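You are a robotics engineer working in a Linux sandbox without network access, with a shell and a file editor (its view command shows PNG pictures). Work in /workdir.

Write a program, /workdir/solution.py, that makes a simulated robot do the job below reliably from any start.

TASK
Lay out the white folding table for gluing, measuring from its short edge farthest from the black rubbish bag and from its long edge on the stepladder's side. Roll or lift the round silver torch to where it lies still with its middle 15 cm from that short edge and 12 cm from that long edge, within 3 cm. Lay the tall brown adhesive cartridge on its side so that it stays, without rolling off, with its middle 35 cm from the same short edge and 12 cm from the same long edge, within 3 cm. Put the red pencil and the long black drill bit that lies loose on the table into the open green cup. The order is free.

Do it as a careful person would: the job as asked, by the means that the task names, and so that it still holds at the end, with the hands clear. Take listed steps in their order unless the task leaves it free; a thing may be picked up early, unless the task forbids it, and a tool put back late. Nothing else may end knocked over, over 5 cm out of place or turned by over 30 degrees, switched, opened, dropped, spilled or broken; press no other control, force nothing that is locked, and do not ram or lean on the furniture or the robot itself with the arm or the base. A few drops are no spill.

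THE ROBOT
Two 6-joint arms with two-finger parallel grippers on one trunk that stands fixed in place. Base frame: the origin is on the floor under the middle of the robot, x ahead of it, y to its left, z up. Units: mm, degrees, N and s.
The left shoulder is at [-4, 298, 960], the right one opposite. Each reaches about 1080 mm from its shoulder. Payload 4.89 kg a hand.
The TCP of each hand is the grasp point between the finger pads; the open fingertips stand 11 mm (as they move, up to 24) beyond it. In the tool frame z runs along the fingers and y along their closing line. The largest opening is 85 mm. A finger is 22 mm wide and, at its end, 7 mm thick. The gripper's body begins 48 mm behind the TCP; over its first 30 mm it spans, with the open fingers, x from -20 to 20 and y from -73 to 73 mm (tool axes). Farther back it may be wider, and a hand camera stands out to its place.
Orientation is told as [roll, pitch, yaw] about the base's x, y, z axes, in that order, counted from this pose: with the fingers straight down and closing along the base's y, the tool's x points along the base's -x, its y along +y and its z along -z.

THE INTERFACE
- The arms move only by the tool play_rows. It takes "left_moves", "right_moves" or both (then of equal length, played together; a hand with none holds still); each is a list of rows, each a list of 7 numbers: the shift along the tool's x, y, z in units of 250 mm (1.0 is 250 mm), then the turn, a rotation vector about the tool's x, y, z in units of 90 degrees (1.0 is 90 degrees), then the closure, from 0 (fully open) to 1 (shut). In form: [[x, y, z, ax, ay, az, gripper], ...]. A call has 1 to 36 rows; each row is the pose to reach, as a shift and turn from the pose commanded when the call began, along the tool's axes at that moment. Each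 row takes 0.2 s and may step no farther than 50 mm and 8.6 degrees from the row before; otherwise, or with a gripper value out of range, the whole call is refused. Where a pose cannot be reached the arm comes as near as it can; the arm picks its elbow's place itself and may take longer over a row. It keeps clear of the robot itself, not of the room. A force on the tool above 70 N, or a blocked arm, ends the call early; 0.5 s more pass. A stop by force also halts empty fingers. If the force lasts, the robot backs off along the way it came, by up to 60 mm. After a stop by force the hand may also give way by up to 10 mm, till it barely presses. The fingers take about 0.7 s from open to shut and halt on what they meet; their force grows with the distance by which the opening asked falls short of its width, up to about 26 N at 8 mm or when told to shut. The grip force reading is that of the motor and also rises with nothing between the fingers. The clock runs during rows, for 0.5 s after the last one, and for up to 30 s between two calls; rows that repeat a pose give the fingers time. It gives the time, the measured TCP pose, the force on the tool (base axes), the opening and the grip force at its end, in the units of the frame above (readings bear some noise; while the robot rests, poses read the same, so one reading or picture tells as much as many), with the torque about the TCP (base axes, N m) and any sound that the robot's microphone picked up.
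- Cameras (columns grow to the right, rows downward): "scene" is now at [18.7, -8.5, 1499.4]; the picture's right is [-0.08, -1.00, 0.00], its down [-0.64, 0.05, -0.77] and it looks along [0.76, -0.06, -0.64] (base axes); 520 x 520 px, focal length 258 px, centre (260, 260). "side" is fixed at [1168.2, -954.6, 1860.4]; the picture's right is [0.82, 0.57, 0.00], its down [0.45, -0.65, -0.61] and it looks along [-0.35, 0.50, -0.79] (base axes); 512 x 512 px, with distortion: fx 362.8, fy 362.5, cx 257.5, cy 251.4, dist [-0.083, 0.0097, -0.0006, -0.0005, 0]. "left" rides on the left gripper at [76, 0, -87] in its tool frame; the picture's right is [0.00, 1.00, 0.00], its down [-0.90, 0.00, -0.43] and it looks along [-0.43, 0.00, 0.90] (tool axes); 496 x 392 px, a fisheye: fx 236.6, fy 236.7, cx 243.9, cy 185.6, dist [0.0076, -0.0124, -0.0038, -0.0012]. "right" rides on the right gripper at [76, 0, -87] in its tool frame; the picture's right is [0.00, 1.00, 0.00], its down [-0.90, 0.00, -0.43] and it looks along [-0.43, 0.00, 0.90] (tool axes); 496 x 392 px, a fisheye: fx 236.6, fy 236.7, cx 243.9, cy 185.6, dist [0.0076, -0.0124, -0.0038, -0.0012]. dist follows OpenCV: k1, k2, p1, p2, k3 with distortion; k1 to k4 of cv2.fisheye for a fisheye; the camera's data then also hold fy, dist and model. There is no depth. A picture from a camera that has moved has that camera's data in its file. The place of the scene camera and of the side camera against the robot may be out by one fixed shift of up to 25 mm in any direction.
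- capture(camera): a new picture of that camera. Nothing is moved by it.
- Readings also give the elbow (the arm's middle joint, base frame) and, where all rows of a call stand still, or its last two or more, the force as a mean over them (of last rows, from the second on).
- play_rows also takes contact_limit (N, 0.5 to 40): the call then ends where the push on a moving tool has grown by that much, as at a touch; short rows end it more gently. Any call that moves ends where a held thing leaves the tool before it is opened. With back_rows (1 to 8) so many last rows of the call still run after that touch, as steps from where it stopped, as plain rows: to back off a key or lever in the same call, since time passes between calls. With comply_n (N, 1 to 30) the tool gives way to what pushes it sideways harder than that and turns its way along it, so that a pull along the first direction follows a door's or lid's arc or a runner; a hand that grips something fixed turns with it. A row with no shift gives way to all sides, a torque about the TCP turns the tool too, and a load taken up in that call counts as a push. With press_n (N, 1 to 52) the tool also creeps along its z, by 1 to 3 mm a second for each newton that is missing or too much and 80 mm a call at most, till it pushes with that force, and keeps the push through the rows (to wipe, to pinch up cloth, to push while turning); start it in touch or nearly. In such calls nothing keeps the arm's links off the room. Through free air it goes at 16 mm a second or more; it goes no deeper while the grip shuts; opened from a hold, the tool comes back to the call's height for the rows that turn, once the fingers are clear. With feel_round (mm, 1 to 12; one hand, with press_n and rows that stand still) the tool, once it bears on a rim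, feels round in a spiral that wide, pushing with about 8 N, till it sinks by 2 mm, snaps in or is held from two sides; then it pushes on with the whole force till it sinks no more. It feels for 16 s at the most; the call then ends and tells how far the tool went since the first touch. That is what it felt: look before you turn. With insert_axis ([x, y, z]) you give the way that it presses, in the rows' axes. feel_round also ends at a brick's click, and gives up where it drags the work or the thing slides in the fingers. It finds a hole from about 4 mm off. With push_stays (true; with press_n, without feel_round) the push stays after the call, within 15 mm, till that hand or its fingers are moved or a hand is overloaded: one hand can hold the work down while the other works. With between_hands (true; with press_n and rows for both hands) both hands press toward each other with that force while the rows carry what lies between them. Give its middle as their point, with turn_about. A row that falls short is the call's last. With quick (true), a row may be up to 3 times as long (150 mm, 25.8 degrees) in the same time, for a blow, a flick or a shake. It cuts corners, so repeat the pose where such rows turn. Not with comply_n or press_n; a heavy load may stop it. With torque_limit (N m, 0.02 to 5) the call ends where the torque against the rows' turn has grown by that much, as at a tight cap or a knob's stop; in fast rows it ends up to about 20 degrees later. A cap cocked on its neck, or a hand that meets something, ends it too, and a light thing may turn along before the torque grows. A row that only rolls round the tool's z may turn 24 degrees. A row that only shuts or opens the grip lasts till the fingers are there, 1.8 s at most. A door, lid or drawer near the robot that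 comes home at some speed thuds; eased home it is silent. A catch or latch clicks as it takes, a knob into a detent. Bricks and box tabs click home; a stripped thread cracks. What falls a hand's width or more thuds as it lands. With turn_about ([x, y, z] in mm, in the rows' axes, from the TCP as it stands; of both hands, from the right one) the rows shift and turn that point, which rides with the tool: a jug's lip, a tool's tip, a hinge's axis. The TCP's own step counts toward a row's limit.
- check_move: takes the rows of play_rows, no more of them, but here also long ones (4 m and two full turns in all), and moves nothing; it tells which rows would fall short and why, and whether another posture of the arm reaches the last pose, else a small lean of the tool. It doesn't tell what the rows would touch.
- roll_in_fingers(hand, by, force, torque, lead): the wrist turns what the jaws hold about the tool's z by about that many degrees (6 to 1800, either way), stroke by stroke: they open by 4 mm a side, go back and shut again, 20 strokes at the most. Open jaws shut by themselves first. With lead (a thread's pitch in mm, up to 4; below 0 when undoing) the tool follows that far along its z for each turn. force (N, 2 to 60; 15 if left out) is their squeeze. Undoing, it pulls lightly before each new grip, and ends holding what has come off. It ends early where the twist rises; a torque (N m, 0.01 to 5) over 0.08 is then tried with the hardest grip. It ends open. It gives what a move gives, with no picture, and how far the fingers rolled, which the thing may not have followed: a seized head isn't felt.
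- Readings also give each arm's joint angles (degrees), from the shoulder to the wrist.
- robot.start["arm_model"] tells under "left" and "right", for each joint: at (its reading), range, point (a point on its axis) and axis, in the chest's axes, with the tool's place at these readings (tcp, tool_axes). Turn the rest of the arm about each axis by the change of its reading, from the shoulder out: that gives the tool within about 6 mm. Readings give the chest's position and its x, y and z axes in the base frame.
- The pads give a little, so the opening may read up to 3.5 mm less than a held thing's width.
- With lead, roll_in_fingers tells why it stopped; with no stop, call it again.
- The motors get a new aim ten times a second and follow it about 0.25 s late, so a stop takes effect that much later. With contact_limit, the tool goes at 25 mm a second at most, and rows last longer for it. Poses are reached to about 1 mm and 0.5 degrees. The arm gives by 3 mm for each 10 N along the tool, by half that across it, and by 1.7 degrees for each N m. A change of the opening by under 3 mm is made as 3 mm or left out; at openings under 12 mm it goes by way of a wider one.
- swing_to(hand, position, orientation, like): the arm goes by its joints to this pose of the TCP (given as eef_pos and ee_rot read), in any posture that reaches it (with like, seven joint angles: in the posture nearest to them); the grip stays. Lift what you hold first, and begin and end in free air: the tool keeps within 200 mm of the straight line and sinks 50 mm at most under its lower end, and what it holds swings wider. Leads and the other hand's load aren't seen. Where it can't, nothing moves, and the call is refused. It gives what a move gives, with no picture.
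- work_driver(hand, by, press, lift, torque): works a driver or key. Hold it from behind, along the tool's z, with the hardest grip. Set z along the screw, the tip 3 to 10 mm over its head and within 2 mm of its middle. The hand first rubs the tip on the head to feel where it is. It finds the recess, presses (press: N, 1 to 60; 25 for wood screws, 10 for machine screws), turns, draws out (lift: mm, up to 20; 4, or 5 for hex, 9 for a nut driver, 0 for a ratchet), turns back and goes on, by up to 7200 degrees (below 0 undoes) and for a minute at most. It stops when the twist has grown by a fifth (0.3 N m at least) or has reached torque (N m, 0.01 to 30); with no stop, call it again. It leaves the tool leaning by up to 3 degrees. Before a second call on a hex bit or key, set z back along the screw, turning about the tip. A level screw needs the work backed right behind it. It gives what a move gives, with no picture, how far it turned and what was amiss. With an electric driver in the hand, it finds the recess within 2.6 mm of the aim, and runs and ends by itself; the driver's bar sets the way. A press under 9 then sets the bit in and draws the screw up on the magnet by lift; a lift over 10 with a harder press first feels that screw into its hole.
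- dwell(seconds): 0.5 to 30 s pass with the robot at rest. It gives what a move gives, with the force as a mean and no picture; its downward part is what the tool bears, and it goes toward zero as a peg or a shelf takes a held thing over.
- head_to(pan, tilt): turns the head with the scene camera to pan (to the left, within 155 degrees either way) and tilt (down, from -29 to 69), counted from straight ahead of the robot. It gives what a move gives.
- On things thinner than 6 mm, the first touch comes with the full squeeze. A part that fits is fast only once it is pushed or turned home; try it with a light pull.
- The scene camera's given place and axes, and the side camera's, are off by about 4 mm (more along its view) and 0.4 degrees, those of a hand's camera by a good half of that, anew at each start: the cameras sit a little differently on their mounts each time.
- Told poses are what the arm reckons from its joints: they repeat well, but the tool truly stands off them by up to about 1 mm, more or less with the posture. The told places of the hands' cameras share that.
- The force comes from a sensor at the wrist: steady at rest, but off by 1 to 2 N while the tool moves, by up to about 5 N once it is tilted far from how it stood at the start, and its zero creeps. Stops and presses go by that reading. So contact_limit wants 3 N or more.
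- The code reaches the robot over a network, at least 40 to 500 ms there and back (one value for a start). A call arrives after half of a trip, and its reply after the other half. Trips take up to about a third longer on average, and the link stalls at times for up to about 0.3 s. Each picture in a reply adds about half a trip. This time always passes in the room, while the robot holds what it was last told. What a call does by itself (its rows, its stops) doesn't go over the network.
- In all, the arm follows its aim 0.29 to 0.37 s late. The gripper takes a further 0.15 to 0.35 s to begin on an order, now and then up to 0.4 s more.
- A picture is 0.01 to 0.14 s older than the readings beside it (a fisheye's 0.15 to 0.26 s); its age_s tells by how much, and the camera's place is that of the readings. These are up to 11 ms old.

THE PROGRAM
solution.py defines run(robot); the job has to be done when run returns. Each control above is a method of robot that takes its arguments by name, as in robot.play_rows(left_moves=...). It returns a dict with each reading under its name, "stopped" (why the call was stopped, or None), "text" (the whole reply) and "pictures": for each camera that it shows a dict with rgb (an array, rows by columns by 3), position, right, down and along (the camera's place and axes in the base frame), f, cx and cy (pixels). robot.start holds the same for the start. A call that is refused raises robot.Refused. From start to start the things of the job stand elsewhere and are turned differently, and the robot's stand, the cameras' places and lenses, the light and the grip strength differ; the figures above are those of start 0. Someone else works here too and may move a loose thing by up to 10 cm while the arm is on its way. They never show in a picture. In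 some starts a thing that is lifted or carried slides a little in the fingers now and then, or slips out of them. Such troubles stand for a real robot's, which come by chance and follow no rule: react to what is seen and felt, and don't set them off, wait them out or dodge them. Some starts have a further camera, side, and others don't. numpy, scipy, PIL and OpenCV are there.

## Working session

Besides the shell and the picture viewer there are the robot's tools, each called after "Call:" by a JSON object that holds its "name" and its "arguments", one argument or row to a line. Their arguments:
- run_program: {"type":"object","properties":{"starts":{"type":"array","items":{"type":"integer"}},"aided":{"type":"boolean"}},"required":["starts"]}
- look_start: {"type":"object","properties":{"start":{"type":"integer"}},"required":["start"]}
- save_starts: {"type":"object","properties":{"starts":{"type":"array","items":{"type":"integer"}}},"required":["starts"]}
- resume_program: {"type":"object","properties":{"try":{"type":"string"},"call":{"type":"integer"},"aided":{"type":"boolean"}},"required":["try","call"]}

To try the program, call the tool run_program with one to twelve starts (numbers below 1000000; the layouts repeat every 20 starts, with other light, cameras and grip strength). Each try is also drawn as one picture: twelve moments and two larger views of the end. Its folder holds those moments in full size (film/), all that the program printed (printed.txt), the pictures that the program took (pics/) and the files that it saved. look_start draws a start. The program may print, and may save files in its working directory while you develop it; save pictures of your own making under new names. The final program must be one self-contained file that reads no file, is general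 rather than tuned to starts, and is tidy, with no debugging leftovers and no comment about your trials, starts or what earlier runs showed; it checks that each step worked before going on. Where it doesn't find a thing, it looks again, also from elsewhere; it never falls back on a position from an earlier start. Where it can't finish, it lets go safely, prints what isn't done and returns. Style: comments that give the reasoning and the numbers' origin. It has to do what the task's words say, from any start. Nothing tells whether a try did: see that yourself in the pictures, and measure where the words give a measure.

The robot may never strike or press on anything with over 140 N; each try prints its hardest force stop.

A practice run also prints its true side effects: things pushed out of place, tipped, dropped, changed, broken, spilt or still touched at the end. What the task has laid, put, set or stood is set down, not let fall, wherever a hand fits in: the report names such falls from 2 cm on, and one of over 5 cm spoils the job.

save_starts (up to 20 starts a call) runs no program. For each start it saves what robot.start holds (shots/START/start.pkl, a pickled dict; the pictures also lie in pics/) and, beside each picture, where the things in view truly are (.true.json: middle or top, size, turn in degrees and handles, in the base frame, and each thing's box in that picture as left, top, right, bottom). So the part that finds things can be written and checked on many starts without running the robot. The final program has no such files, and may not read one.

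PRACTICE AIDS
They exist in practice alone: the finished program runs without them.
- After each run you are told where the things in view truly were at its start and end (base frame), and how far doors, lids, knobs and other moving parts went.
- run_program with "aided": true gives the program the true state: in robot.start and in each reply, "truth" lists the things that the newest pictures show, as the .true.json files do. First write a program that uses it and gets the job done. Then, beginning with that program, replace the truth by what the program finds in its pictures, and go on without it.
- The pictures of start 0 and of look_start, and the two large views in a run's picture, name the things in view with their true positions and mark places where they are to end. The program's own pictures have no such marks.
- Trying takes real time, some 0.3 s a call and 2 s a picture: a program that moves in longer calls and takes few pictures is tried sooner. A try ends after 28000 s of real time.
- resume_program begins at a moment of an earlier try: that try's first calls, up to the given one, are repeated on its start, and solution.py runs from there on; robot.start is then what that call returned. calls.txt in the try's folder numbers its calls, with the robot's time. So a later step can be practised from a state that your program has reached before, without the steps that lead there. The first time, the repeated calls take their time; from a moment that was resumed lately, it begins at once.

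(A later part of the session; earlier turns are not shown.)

```bash
cd /workdir; ls; wc -l src/*; cat b.sh; cat src/a_head.py src/b_things.py
```

```text
b.sh
dbg.py
draw.py
exp.py
fake.py
feas.py
fs.sh
geo.py
gp.py
gp2.py
lg.py
lib0.py
mont.py
pics
pm.py
runs
shots
solution.py
src
start0
summ.py
t.py
v
   94 src/a_head.py
   79 src/b_things.py
  162 src/c_arm.py
  328 src/e_plan.py
  234 src/f_job.py
  110 src/z_aided.py
 1007 total
#!/bin/sh
cd /workdir; cat src/a_head.py src/b_things.py src/c_arm.py src/e_plan.py src/f_job.py src/z_aided.py > solution.py
"""Lay out the folding table for gluing.

The hand cameras survey the table: its edges, the five things of the job and a height map of
everything else. Then each thing is gripped, carried and set down along a path that is checked
against that picture of the table, with a new look before every grip and after every release.
All lengths are in mm, angles in degrees, forces in N; poses are 4 x 4 matrices in the base frame.
"""
import itertools
from functools import partial

import cv2
import numpy as np
from scipy import ndimage
from scipy.spatial.transform import Rotation

# The table, as measured: height of its top over the floor, width and length.
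TOP, TABLE_WIDTH, TABLE_LENGTH = 880.0, 600.0, 1226.0
# Goals from the task: (from the long edge, from the short edge), each good within 30 mm.
GOALS = {"torch": (120.0, 150.0), "cartridge": (120.0, 350.0)}
GOAL_AIM = 16.0      # how far off the goal a thing may be planned, to find room for it
GOAL_CHECK = 24.0    # how far off it may be seen at the end: the rest of the 30 mm is for the camera
CUP_SHIFT, CUP_TURN = 40.0, 20.0   # the cup may end 50 mm and 30 degrees off; the rest is margin
CROWDED = 60.0       # the cost of a plan that comes within about 6 mm of something
X, Y, Z = np.eye(3)


class Setback(Exception):
    """A step did not go as planned; the table is looked at again and the step tried anew."""


# ---------------------------------------------------------------------------------- geometry

def unit(v):
    return v / np.maximum(np.linalg.norm(v, axis=-1, keepdims=True), 1e-9)


def shift(by):
    """Pose(s) that only shift."""
    by = np.asarray(by, float)
    out = np.tile(np.eye(4), by.shape[:-1] + (1, 1))
    out[..., :3, 3] = by
    return out


def turn(axis, degrees):
    """Pose(s) that only turn about one axis through the origin."""
    angle = np.radians(np.asarray(degrees, float))[..., None, None]
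    k = np.zeros((4, 4))
    k[:3, :3] = np.cross(np.eye(3), axis)
    return np.eye(4) + np.sin(angle) * k + (1 - np.cos(angle)) * (k @ k)


def apply(poses, points):
    """Points (n, 3) carried along by pose(s): (..., n, 3)."""
    return points @ np.swapaxes(poses[..., :3, :3], -1, -2) + poses[..., None, :3, 3]


def upright(x, y, z, yaw):
    """Pose(s) at a place, turned about the vertical only."""
    x, y, z, yaw = np.broadcast_arrays(x, y, z, yaw)
    return shift(np.stack([x, y, z], -1)) @ turn(Z, yaw)


def yaw_of(poses):
    return np.degrees(np.arctan2(poses[..., 1, 0], poses[..., 0, 0]))


def wrap(degrees, period=360.0):
    return (degrees + period / 2) % period - period / 2


def grid(*axes):
    """Every combination of the given values, one flat array for each axis."""
    return [a.ravel() for a in np.meshgrid(*axes, indexing="ij")]


def gap(a, b):
    """Distance and angle between two poses."""
    angle = Rotation.from_matrix(a[:3, :3].T @ b[:3, :3]).magnitude()
    return np.linalg.norm(a[:3, 3] - b[:3, 3]), np.degrees(angle)


def chain(a, b, count, radius):
    """Balls (x, y, z, radius) along a line. Hands and held things are checked as such balls."""
    return np.c_[np.linspace(a, b, count), np.full(count, radius)]


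def carry_balls(poses, balls):
    centres = apply(poses, balls[:, :3])
    return np.concatenate([centres, np.broadcast_to(balls[:, 3:], centres.shape[:-1] + (1,))], -1)


DOWN = turn(Y, 180.0)   # the tool's axes with the fingers straight down, as the interface gives them

# ---------------------------------------------------------------------------------- the things

class Rod:
    """A long round thing. Its frame has the origin at its middle and x along it."""

    def __init__(self, name, parts, rest, thickness):
        self.name = name
        self.parts = parts           # cylinders (from, to, radius) along x
        self.rest = rest             # height of its axis as it lies on the table
        self.thickness = thickness   # what the fingers close on
        self.ends = parts[0][0], parts[-1][1]
        self.pose = None             # None while it is not known where it is
        self.balls = np.concatenate([
            chain(X * (a + r / 2), X * (b - r / 2), int((b - a) / max(r * 0.7, 8)) + 1, r)
            for a, b, r in parts])

    def distance(self, points, pose=None):
        pose = self.pose if pose is None else pose
        offset = points - pose[:3, 3]
        along = offset @ pose[:3, 0]
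        off = np.sqrt(np.maximum(np.einsum("...i,...i", offset, offset) - along ** 2, 0))
        return np.minimum.reduce([
            corner_distance(off - r, np.abs(along - (a + b) / 2) - (b - a) / 2) for a, b, r in self.parts])

    @property
    def standing(self):
        return self.pose[2, 0] > 0.9


class Cup:
    """The open square cup. Its frame has the origin under its middle, on the table."""
    name = "cup"
    height, foot, rim, corner, thickness, floor = 110.0, 45.0, 52.5, 10.0, 3.0, 4.0   # as measured

    def __init__(self):
        self.pose = None
        self.balls = np.concatenate([
            np.c_[self.outline(z, 5)[0] - 6 * self.outline(z, 5)[1], np.full(24, 6.0)]
            for z in (6, 25, 45, 75, 104)])

    def half_width(self, z):
        return self.foot + (self.rim - self.foot) * np.clip(z / self.height, 0, 1)

    def outline(self, z, per_side):
        """Points round the wall's outside at a height, and the outward direction at each."""
        half = self.half_width(z)
        flat, bulge = half - self.corner, half - self.corner * (1 - np.sqrt(0.5))
        points = np.array([(half, t, z) for t in np.linspace(-flat, flat, per_side)] + [(bulge, bulge, z)])
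        normals = np.array([X] * per_side + [unit(X + Y)])
        sides = turn(Z, [0, 90, 180, 270])
        return apply(sides, points).reshape(-1, 3), apply(sides, normals).reshape(-1, 3)

    def outside(self, local):
        """How far points of the cup's frame lie outside its wall, seen from above."""
        flat = self.half_width(local[..., 2]) - self.corner
        return corner_distance(np.abs(local[..., 0]) - flat, np.abs(local[..., 1]) - flat) - self.corner

    def distance(self, points, pose=None):
        pose = self.pose if pose is None else pose
        local = (points - pose[:3, 3]) @ pose[:3, :3]
        wall = np.abs(self.outside(local) + self.thickness / 2) - self.thickness / 2
        return corner_distance(wall, local[..., 2] - self.height)


def corner_distance(a, b):
    """Signed distance to a shape, from the signed distances to two of its faces at right angles."""
    return np.hypot(np.maximum(a, 0), np.maximum(b, 0)) + np.minimum(np.maximum(a, b), 0)


def make_things():
    """The five things, with sizes measured from close pictures. x points to head, nozzle or point."""
    return {thing.name: thing for thing in (
        Rod("torch", [(-83.5, 35, 15), (35, 55, 19), (55, 83.5, 22)], rest=19.0, thickness=29.5),
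        Rod("cartridge", [(-142.5, 77, 24), (77, 142.5, 6)], rest=23.5, thickness=46.5),
        Rod("pencil", [(-72.5, 72.5, 7), (72.5, 88, 4)], rest=3.5, thickness=14.0),
        Rod("bit", [(-60, 60, 4)], rest=4.0, thickness=8.0),
        Cup())}
```

```bash
cd /workdir; cat src/c_arm.py
```

```text
# ---------------------------------------------------------------------------------- the arms

def knuckle(opening):
    """(y, z) in the tool frame of the joint that carries a pad: it rides on a 57.5 mm link."""
    y = opening / 2 + 7.5
    return y, np.sqrt(57.5 ** 2 - (y - 13.2) ** 2) - 77.5


def fingertip(opening):
    """How far the fingertips stand beyond the TCP: 11 mm when open, 24 mm when shut."""
    return knuckle(opening)[1] + 44.5


def hand_balls(opening):
    """The hand in its tool frame, as measured from pictures of one hand taken by the other."""
    y, z = knuckle(opening)
    lever = (57 + opening * 0.07, -63 - opening * 0.28)   # outer joint of the linkage
    finger = np.concatenate(
        [chain((x, y - 3.5, z + 40), (x, y - 3.5, z + 13), 4, 4.5) for x in (-7, 0, 7)]
        + [chain((x, y + 2, z + 4), (x, y + 17, z - 6), 2, 8) for x in (-6, 6)]
        + [chain((x, y + 18, z - 15), (x, *lever), 4, 8) for x in (-6, 6)]
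        + [chain((x, y, z), (x, 18, -70), 4, 7) for x in (-13, 13)]
        + [chain((0, 14, -76), (0, 32, -82), 2, 18)])
    body = [chain((0, 0, -118), (0, 0, -268), 7, 40),     # gripper's body and wrist
            chain((-42, 0, -92), (-42, 0, -104), 2, 20),  # box on the back
            chain((45, 0, -117), (60, 0, -109), 2, 11),   # camera's strut
            chain((80, -9, -94), (80, 9, -94), 2, 19)]    # camera
    return np.concatenate([finger, finger * (1, -1, 1, 1)] + body)


def signed_angle(axis, a, b):
    """The turn about an axis that takes direction a to direction b."""
    across = np.sum(a * b, -1) - (a @ axis) * (b @ axis)
    return np.degrees(np.arctan2(np.cross(a, b) @ axis, across))


class Arm:
    """One arm: its kinematics from the start's arm model, and its moves."""

    def __init__(self, robot, side):
        self.robot, self.side = robot, side
        model = robot.start["arm_model"][side]
        chest = shift(robot.start["chest position"])
        chest[:3, :3] = np.transpose(robot.start["chest axes"])
        real = [i for i, (low, high) in enumerate(model["range"]) if high > low]
        self.zero, self.limits = np.array(model["at"])[real], np.array(model["range"])[real]
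        self.points = apply(chest, np.array(model["point"])[real])
        self.axes = unit(np.array(model["axis"])[real] @ chest[:3, :3].T)
        self.tool = shift(model["tcp"])
        self.tool[:3, :3] = Rotation.from_matrix(np.transpose(model["tool_axes"])).as_matrix()
        self.tool = chest @ self.tool
        # Where the last two joints' axes meet.
        self.wrist = self.points[5] + self.axes[5] * ((self.points[4] - self.points[5]) @ self.axes[5])
        # Forearm and wrist housings; each housing reaches on by a good half past its joint.
        elbow, first, second = self.points[2:5]
        self.links = {2: chain(elbow, first, 10, 52),
                      3: chain(first + 0.2 * (first - second), second, 5, 45),
                      4: chain(second + 0.25 * (second - self.wrist), self.wrist, 4, 43)}
        self.asked = 85.0   # the opening last asked for
        self.read(robot.start)

    def read(self, reply):
        self.pose = shift(reply[self.side + "_eef_pos"])
        self.pose[:3, :3] = Rotation.from_euler("xyz", reply[self.side + "_ee_rot"], degrees=True).as_matrix()
        self.pose = self.pose @ DOWN
        self.opening = reply[self.side + "_opening"]

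    def joint(self, i, change):
        return shift(self.points[i]) @ turn(self.axes[i], change) @ shift(-self.points[i])

    def link_poses(self, angles):
        return list(itertools.accumulate(
            (self.joint(i, angles[..., i] - self.zero[i]) for i in range(6)), np.matmul))

    def solve(self, poses):
        """Joint angles for tool poses (n, 4, 4) in the start's posture, and which are well in reach.

        Joints 2 to 4 are parallel, so the angles follow one by one; each is taken out of the
        remaining motion as soon as it is known.
        """
        axes, points = self.axes, self.points
        motion = poses @ np.linalg.inv(self.tool)
        changes = []

        def take(i, change):
            changes.append(change)
            return self.joint(i, -change) @ motion

        def flat(v, axis):
            return v - (v @ axis)[..., None] * axis

        def moved(point):
            return apply(motion, point[None])[:, 0]

        # The wrist always keeps the same distance from the plane in which the arm folds.
        out, out_0 = flat(moved(self.wrist) - points[0], axes[0]), flat(self.wrist - points[0], axes[0])
        sine = np.clip((out_0 @ axes[1]) / np.linalg.norm(out, axis=-1), -1, 1)[:, None]
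        hand = np.sign(np.cross(axes[0], out_0) @ axes[1])
        normal = sine * unit(out) + hand * np.sqrt(1 - sine ** 2) * np.cross(axes[0], unit(out))
        motion = take(0, signed_angle(axes[0], axes[1], normal))
        # The fifth axis is square to both that plane's normal and the tool, which fixes the forearm's end.
        fifth = unit(np.cross(axes[1], motion[:, :3, :3] @ axes[5]))
        fifth *= np.sign(np.cross(axes[1], axes[5]) @ axes[4])
        end = moved(self.wrist) - fifth * ((self.wrist - points[4]) @ axes[4])
        upper, fore = flat(points[2] - points[1], axes[1]), flat(points[4] - points[2], axes[1])
        span = flat(end - points[1], axes[1])
        cosine = (np.sum(span ** 2, -1) - upper @ upper - fore @ fore) / (2 * np.sqrt((upper @ upper) * (fore @ fore)))
        bend = np.degrees(np.arccos(np.clip(cosine, -1, 1))) - signed_angle(axes[2], upper, fore)
        swing = signed_angle(axes[1], upper + apply(turn(axes[2], bend), fore[None])[:, 0], span)
        motion = take(1, swing)
        motion = take(2, bend)
        fifth = np.einsum("nij,nj->ni", turn(axes[1], -swing - bend)[:, :3, :3], fifth)
        motion = take(3, signed_angle(axes[3], axes[4], fifth))
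        motion = take(4, signed_angle(axes[4], axes[5], motion[:, :3, :3] @ axes[5]))
        take(5, signed_angle(axes[5], self.tool[:3, 0], motion[:, :3, :3] @ self.tool[:3, 0]))
        middle = self.limits.mean(1)
        angles = middle + wrap(self.zero + np.stack(changes, -1) - middle)
        # Keep 4 degrees off the stops, and off the straight elbow and wrist, where joints would race.
        # From 144 degrees on, the fifth joint folds the hand against the forearm.
        good = np.all((angles > self.limits[:, 0] + 4) & (angles < self.limits[:, 1] - 4), -1)
        return angles, good & (angles[:, 2] > 14) & (angles[:, 4] > 22) & (angles[:, 4] < 140)

    def balls(self, poses, angles, opening):
        """Hand and arm at each pose: (n, balls, 4)."""
        links = self.link_poses(angles)
        return np.concatenate([carry_balls(poses, hand_balls(opening))]
                              + [carry_balls(links[i], balls) for i, balls in self.links.items()], -2)

    def play(self, poses, **options):
        """Runs through the poses, one row each. Returns whether it was stopped on the way."""
        poses = list(poses)
        while poses:
            rows = []
            for pose in poses[:36]:
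                step = np.linalg.inv(self.pose) @ pose
                spin = Rotation.from_matrix(step[:3, :3]).as_rotvec(degrees=True)
                if rows and np.linalg.norm(spin) > 160:   # a rotation vector flips at 180 degrees
                    break
                rows.append([*(step[:3, 3] / 250).tolist(), *(spin / 90).tolist(), 1 - self.asked / 85])
            poses = poses[len(rows):]
            reply = self.robot.play_rows(**{self.side + "_moves": rows}, **options)
            self.read(reply)
            if reply["stopped"]:
                return True
            if np.linalg.norm(self.pose[:3, 3] - pose[:3, 3]) > 60:
                return True
        return False

    def line(self, goal, step, **options):
        """Goes straight to a pose nearby, `step` mm a row. Returns whether it was stopped."""
        distance, angle = gap(self.pose, goal)
        shares = np.linspace(0, 1, int(max(distance / step, angle / 5)) + 2)[1:, None]
        spin = Rotation.from_matrix(self.pose[:3, :3].T @ goal[:3, :3]).as_rotvec()
        poses = shift(self.pose[:3, 3] + shares * (goal[:3, 3] - self.pose[:3, 3]))
        poses[:, :3, :3] = self.pose[:3, :3] @ Rotation.from_rotvec(shares * spin).as_matrix()
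        return self.play(poses, **options)

    def grip(self, opening):
        self.asked = float(opening)
        self.play([self.pose] * 3)
```

```bash
cd /workdir; cat src/e_plan.py
```

```text
# ---------------------------------------------------------------------------------- planning

class Table:
    """The table top, measured from one corner: `across` from the long edge, `along` from the short."""

    def __init__(self, corner, across, along):
        self.corner, self.axes = np.r_[corner[:2], TOP], np.array([across, along, Z])

    def point(self, across, along, height=0.0):
        return self.corner + np.stack(np.broadcast_arrays(across, along, height), -1) @ self.axes

    def measure(self, points):
        return (points - self.corner) @ self.axes.T

    def inset(self, points):
        """How far points lie inside the table's outline."""
        local = self.measure(points)[..., :2]
        return np.minimum(local, (TABLE_WIDTH, TABLE_LENGTH) - local).min(-1)


class Scene:
    """What stands on the table, for judging how near a hand or a held thing comes to it."""
    CELL, BORDER, LEVELS = 4.0, 60.0, 85   # the clutter map: cell, rim round the table, 340 mm high

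    def __init__(self):
        self.table = None
        self.things = make_things()
        self.field = None

    def set_clutter(self, heights):
        """Turns a height map of all that is not part of the job into a field of distances."""
        solid = (np.arange(self.LEVELS) + 0.5) * self.CELL < heights[..., None]
        self.field = (ndimage.distance_transform_edt(~solid) * self.CELL - self.CELL / 2).astype(np.float32)

    def clutter_distance(self, points):
        cells = (self.table.measure(points) + (self.BORDER, self.BORDER, -self.CELL / 2)) / self.CELL
        inside = np.clip(cells, 0, np.array(self.field.shape) - 1)
        near = ndimage.map_coordinates(self.field, np.moveaxis(inside, -1, 0), order=1)
        return np.hypot(near, np.linalg.norm((cells - inside) * self.CELL, axis=-1))

    def clearance(self, balls, without=()):
        """The least gap from each set of balls (..., n, 4) to the clutter and the other things."""
        centres = balls[..., :3]
        distance = self.clutter_distance(centres)
        for thing in self.things.values():
            if thing.pose is not None and thing not in without:
                distance = np.minimum(distance, thing.distance(centres))
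        return (distance - balls[..., 3]).min(-1)


def crowding(clearance, least=2.0):
    """Cost of a gap: none from 25 mm on, 100 at a touch, and barred under `least`."""
    return np.where(clearance < least, np.inf, 100 * np.maximum(1 - clearance / 25, 0) ** 2)


def underside(balls):
    return (balls[..., 2] - balls[..., 3]).min(-1) - TOP


def rate(scene, arm, tools, back, opening, without):
    """Cost of working at each tool pose and of the straight way in to it from `back` (a shift)."""
    stages = [shift(back * share) @ tools for share in (0, 0.25, 0.6, 1)]
    solved = [arm.solve(stage) for stage in stages]
    good = np.all([ok & (np.abs(angles - solved[0][0]).max(-1) < 60) for angles, ok in solved], 0)
    cost, clear = np.full(len(tools), np.inf), np.inf
    if good.any():
        for stage, (angles, _) in zip(stages, solved):
            balls = arm.balls(stage[good], angles[good], opening)
            clear = np.minimum(clear, scene.clearance(balls, without))
            # Only the fingers (the smallest balls) may come right down to the table.
            clear = np.minimum(clear, 2 * underside(balls[:, balls[0, :, 3] > 5]))
        cost[good] = crowding(clear)
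    return cost, solved[0][0]


def find_route(scene, arm, start, goal, opening, cargo=None, without=(), lift=0.0):
    """A clear way between two tool poses, as rows, or None. `cargo`: held balls in the tool frame.

    The tool rises, passes one free point and comes down again. It turns as it would if the joints
    went evenly from end to end, so that the wrist turns the way its stops allow. Of many such ways
    the cheapest wins: short and roomy and, with cargo, low and over the table in case it slips.
    """
    step, count = (35.0, 500) if cargo is None else (22.0, 900)
    ends = np.stack([start, goal])
    end_angles, _ = arm.solve(ends)

    def attitude(shares):
        return arm.link_poses(end_angles[0] + shares[:, None] * (end_angles[1] - end_angles[0]))[-1] @ arm.tool

    def body(poses, angles):
        balls = arm.balls(poses, angles, opening)
        return balls if cargo is None else np.concatenate([balls, carry_balls(poses, cargo)], -2)

    marks = Rotation.from_matrix(attitude(np.linspace(0, 1, 41))[:, :3, :3])
    turn_rows = 40 * np.degrees((marks[:-1].inv() * marks[1:]).magnitude().max()) / (7.5 if cargo is None else 5.5)
    end_balls = body(ends, end_angles)
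    least = min(6.0, scene.clearance(end_balls, without).min() - 1.5)
    lowest = min(8.0, underside(end_balls).min() - 0.5)

    random = np.random.default_rng(0)
    size = np.linspace(0, 1, count)[:, None] ** 0.7   # from the straight line to wide detours
    first = start[:3, 3] + Z * (lift + 260 * size * random.random((count, 1)) ** 1.5)
    last = goal[:3, 3] + Z * 260 * size * random.random((count, 1)) ** 1.5
    where = random.uniform(0.15, 0.85, (count, 1))
    middle = first + where * (last - first) + size * random.uniform((-260, -200, -20), (120, 200, 200), (count, 3))
    turned = np.clip(where + size * random.uniform(-1, 1, (count, 1)), 0, 1)[:, 0]
    corners = np.stack(np.broadcast_arrays(start[:3, 3], first, middle, last, goal[:3, 3]), 1)
    lengths = np.linalg.norm(np.diff(corners, axis=1), axis=-1)
    best, best_cost = None, np.inf
    for i in np.argsort(lengths.sum(1)):
        if lengths[i].sum() >= best_cost:
            break
        shares = np.array([0, 0, turned[i], 1, 1])
        rows = np.ceil(np.maximum(lengths[i] / step, np.diff(shares) * turn_rows)).astype(int)
        # Every corner is repeated, or the arm, which lags by 0.3 s, would cut it.
        at = np.concatenate([np.r_[np.linspace(k, k + 1, n + 1)[1:], k + 1] for k, n in enumerate(rows) if n] or [[4]])
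        poses = attitude(np.interp(at, range(5), shares))
        poses[:, :3, 3] = np.stack([np.interp(at, range(5), c) for c in corners[i].T], -1)
        angles, good = arm.solve(poses)
        if not good[np.argmax(good):].all() or np.abs(np.diff(np.r_[end_angles[:1], angles], axis=0)).max() > 25:
            continue
        balls = body(poses, angles)
        if underside(balls).min() < lowest:
            continue
        cost = lengths[i].sum()
        if cargo is not None:
            held = balls[:, -len(cargo):]
            off_table = np.maximum(50 - scene.table.inset(held[..., :3].mean(1)), 0)
            cost += step * np.sum(underside(held) / 100 + off_table / 10)
        if cost < best_cost:
            cost += step * np.sum(crowding(scene.clearance(balls, without) * 0.7, least * 0.7)) / 8
        if cost < best_cost:
            best, best_cost = poses, cost
    return best


class Way:
    """One kind of handling: each of the grips may go with each of the picks and each of the puts.

    Grips are tool poses in the thing's frame; picks and puts are poses of the thing (more than one
    pick where it is round); each comes with a cost. `drop` is the length of the last, straight way down.
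    """

    def __init__(self, grips, picks, puts, drop):
        self.grips, self.picks, self.puts, self.drop = grips, picks, puts, drop


class Plan:
    """One hand's grip on a thing, where it takes it and where it sets it down."""

    def __init__(self, cost, arm, grip, pick, back, put, drop):
        self.cost, self.arm, self.grip, self.put, self.drop = cost, arm, grip, put, drop
        self.tool, self.back = pick @ grip, back


def cost_of(plan):
    return np.inf if plan is None else plan.cost


def openings(thing):
    """Finger opening on the way in (10 mm spare a side for the camera's error), and for letting go."""
    return thing.thickness + 20, thing.thickness + 12


def cargo_of(thing, grip):
    return carry_balls(np.linalg.inv(grip), thing.balls)


def rate_puts(scene, arm, thing, grip, way, without):
    puts, put_costs = way.puts
    cost, angles = rate(scene, arm, puts @ grip, Z * max(way.drop, 70), openings(thing)[1], without)
    return cost + put_costs, angles


def plan_handling(scene, arms, thing, ways, without=(), riders=()):
    """The cheapest grip, pick and put that has a clear route, or None.

    Things in `without` are thought away; `riders` are in the way of the grip, but then travel along.
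    """
    without = (thing, *without)
    plans = []
    for way, arm in itertools.product(ways, arms):
        (grips, grip_costs), (picks, pick_costs) = way.grips, way.picks
        if not len(way.puts[0]):
            continue
        tools = (picks[None] @ grips[:, None]).reshape(-1, 4, 4)
        # A standing rod is met along the fingers; all else from above.
        back = -100 * tools[:, :3, 2] if picks[0][2, 0] > 0.9 else np.tile(90 * Z, (len(tools), 1))
        costs, angles = rate(scene, arm, tools, back, openings(thing)[0], without)
        costs = costs.reshape(len(grips), -1) + grip_costs[:, None] + pick_costs
        for g in np.argsort(costs.min(1))[:14]:
            p = np.argmin(costs[g])
            if np.isfinite(costs[g, p]):
                put_costs, put_angles = rate_puts(scene, arm, thing, grips[g], way, (*without, *riders))
                total = costs[g, p] + put_costs + np.abs(put_angles - angles[g * len(picks) + p]).max(-1) / 15
                k = np.argmin(total)
                plans.append(Plan(total[k], arm, grips[g], picks[p], back[g * len(picks) + p], way.puts[0][k], way.drop))
    for plan in sorted((p for p in plans if np.isfinite(p.cost)), key=lambda p: p.cost)[:6]:
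        if find_route(scene, plan.arm, plan.tool, shift(Z * plan.drop) @ plan.put @ plan.grip, thing.thickness,
                      cargo_of(thing, plan.grip), (*without, *riders), lift=min(plan.drop, 20)) is not None:
            return plan
    return None


def rod_grips(rod, places, tilts, cost):
    """Grips across a rod. A positive tilt leans the fingers toward its +x end."""
    place, tilt, flip = grid(places, tilts, (0, 180))
    tools = turn(Y, -tilt) @ turn(Z, flip) @ DOWN
    tip, angle = fingertip(rod.thickness), np.radians(tilt)
    if rod.rest < 10:
        # Flat on the table: the pads' lowest corner goes to 1 mm above it.
        corner = tools[:, :3, 2] * tip - np.sign(tilt)[:, None] * 11 * turn(Y, -tilt)[:, :3, 0]
        tools[:, :3, 3] = place[:, None] * X + (1 - rod.rest) * Z - corner
    else:
        # Round: its axis lies 13 mm up the pads, or less where the tips would come within 4 mm of the table.
        depth = np.minimum(13, (rod.rest - 4 - 11 * np.abs(np.sin(angle))) / np.cos(angle))
        tools[:, :3, 3] = place[:, None] * X - tools[:, :3, 2] * (tip - depth)[:, None]
    return tools, cost(place, tilt)


def rolled(pose, rolls, cost_per_degree):
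    return pose @ turn(X, rolls), cost_per_degree * np.abs(np.array(rolls, float))


def usable(scene, thing, poses, costs, without=(), least=2.0):
    """The poses at which the thing itself has room, with the cost of crowding added."""
    costs = costs + crowding(scene.clearance(carry_balls(poses, thing.balls), (thing, *without)), least)
    return poses[np.isfinite(costs)], costs[np.isfinite(costs)]


def cheapest(poses, costs, count):
    order = np.argsort(costs)[:min(count, np.isfinite(costs).sum())]
    return poses[order], costs[order]


def goal_poses(scene, rod):
    """Lying poses with the middle near the rod's goal, in every direction, and what the miss costs."""
    across, along, yaw = grid(*[np.arange(-16, 17, 4)] * 2, np.arange(0, 360, 5))
    miss = np.hypot(across, along)
    centres = scene.table.point(GOALS[rod.name][0] + across, GOALS[rod.name][1] + along, rod.rest)
    near = miss <= GOAL_AIM
    return (shift(centres) @ turn(Z, yaw))[near], 25 * (miss[near] / GOAL_AIM) ** 2


def torch_ways(scene):
    torch = scene.things["torch"]
    poses, costs = goal_poses(scene, torch)
    # Square to the long edge it leaves most room for the cartridge, and would not roll toward that edge.
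    costs = costs + 30 * np.abs(poses[:, :3, 0] @ scene.table.axes[1])
    # The switch begins at the middle and runs toward the head, so the fingers keep to the tail's side.
    grips = rod_grips(torch, (-18, -35), (-20, 0, 20), lambda place, tilt: -(place + 18) / 2 + np.abs(tilt) / 4)
    return [Way(grips, rolled(torch.pose, (0,), 0), cheapest(*usable(scene, torch, poses, costs), 80), 20)]


def cup_poses(scene, centre, reach, turns, step):
    """Places for the cup round a pose: how far off and how turned each is, and the cost of its footing.

    Its foot is 90 mm wide, so it stands safely even with 12 mm of it over the table's edge.
    """
    dx, dy, yaw = grid(*[np.arange(-(reach // step), reach // step + 1) * step] * 2, turns)
    poses = upright(centre[0, 3] + dx, centre[1, 3] + dy, TOP, yaw_of(centre) + yaw)
    foot = scene.things["cup"].outline(0, 2)[0]
    over = min(6.0, scene.table.inset(apply(centre, foot)).min()) - scene.table.inset(apply(poses, foot)).min(-1)
    good = (np.hypot(dx, dy) <= reach) & (over < 12)
    return poses[good], np.hypot(dx, dy)[good], np.abs(yaw)[good], 2 * np.maximum(over[good], 0)


def cup_end_poses(scene, home, without):
    """Where the cup may stand at the end, with the cost of leaving it there."""
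    poses, distance, angle, footing = cup_poses(scene, home, CUP_SHIFT, np.linspace(-CUP_TURN, CUP_TURN, 5), 4.0)
    costs = 25 * (distance / CUP_SHIFT) ** 2 + 12 * (angle / CUP_TURN) ** 2 + footing
    clear = scene.clearance(carry_balls(poses, scene.things["cup"].balls), without)
    good = clear >= min(3.0, clear[np.argmin(costs)])
    return poses[good], costs[good] + crowding(2 * clear[good], -np.inf) / 4


def cartridge_ways(scene, puts):
    """Its weight centres about 30 mm from the middle toward the base: the nearer the grip, the less it twists."""
    cartridge = scene.things["cartridge"]
    poses, costs = cheapest(*puts, 60)
    rolls, roll_costs = rolled(poses[:, None], (-15, 0, 15), 0.4)
    puts = rolls.reshape(-1, 4, 4), (costs[:, None] + roll_costs).ravel()
    if cartridge.standing:
        grips = rod_grips(cartridge, (-35, -15, 5, 20), (-35, -25, -10),
                          lambda place, tilt: ((place + 30) / 10) ** 2)
        picks = rolled(cartridge.pose, np.arange(0, 360, 10), 0)
    else:
        grips = rod_grips(cartridge, (-70, -50, -30, -10, 10), (-25, 0, 25),
                          lambda place, tilt: ((place + 30) / 10) ** 2 + np.abs(tilt) / 5)
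        picks = rolled(cartridge.pose, (-15, 0, 15), 0.4)
    return [Way(grips, picks, puts, 40)]


def cup_ways(scene, puts):
    """The cup is wider than the hand, so one wall is pinched, at its middle and 20 mm deep."""
    cup = scene.things["cup"]
    wall, tilt, flip = grid((0, 90, 180, 270), (-25, 0, 25), (0, 180))
    slope = np.degrees(np.arctan2(cup.rim - cup.foot, cup.height))
    rim = shift((0, cup.rim - cup.thickness / 2, cup.height)) @ turn(X, -slope)
    grips = turn(Z, wall) @ rim @ turn(Y, tilt) @ turn(Z, flip) @ DOWN @ shift(Z * (20 - fingertip(0)))
    return [Way((grips, np.abs(tilt) / 4), (cup.pose[None], np.zeros(1)), cheapest(*puts, 40), 6)]


def stick_ways(scene, stick):
    """A stick is taken near one end with the fingers aslant, so that it can be stood in the cup.

    There it leans away from the hand, with its lower end 3 mm above the floor.
    """
    cup = scene.things["cup"]
    ways = []
    for down in (1, -1):   # which end goes down
        top, bottom = (stick.parts[0][0], stick.ends[1]) if down > 0 else (stick.parts[0][1], stick.ends[0])
        # The fingers need 85 mm of it below them to stay about level with the rim.
        places = top + down * np.arange(16, abs(top - bottom) - 85, 14)
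        grips = rod_grips(stick, places, down * np.array((0, 15, 30, 42, 52)),
                          lambda place, tilt: np.abs(np.abs(tilt) - 42) / 5 + np.abs(place - places[0]) / 8)
        heading, lean, aside, roll = grid(np.arange(0, 360, 15), (16, 26), (-18, 0, 18), (0,))
        foot = np.stack([abs(top - bottom) / 2 * np.sin(np.radians(lean)), aside, np.full(len(lean), cup.floor + 6)], -1)
        poses = (cup.pose @ turn(Z, heading) @ shift(foot) @ turn(Y, 90 - lean) @ turn(X, roll)
                 @ turn(Z, 90 - 90 * down) @ shift(-bottom * X))
        clear = np.min([scene.clearance(carry_balls(shift(Z * up) @ poses, stick.balls), (stick,))
                        for up in range(0, 120, 12)], 0)
        costs = crowding(clear, 4.0) + (26 - lean) / 2
        good = np.isfinite(costs)
        ways.append(Way(grips, rolled(stick.pose, (0,), 0), (poses[good], costs[good]), cup.height + 12))
    return ways
```

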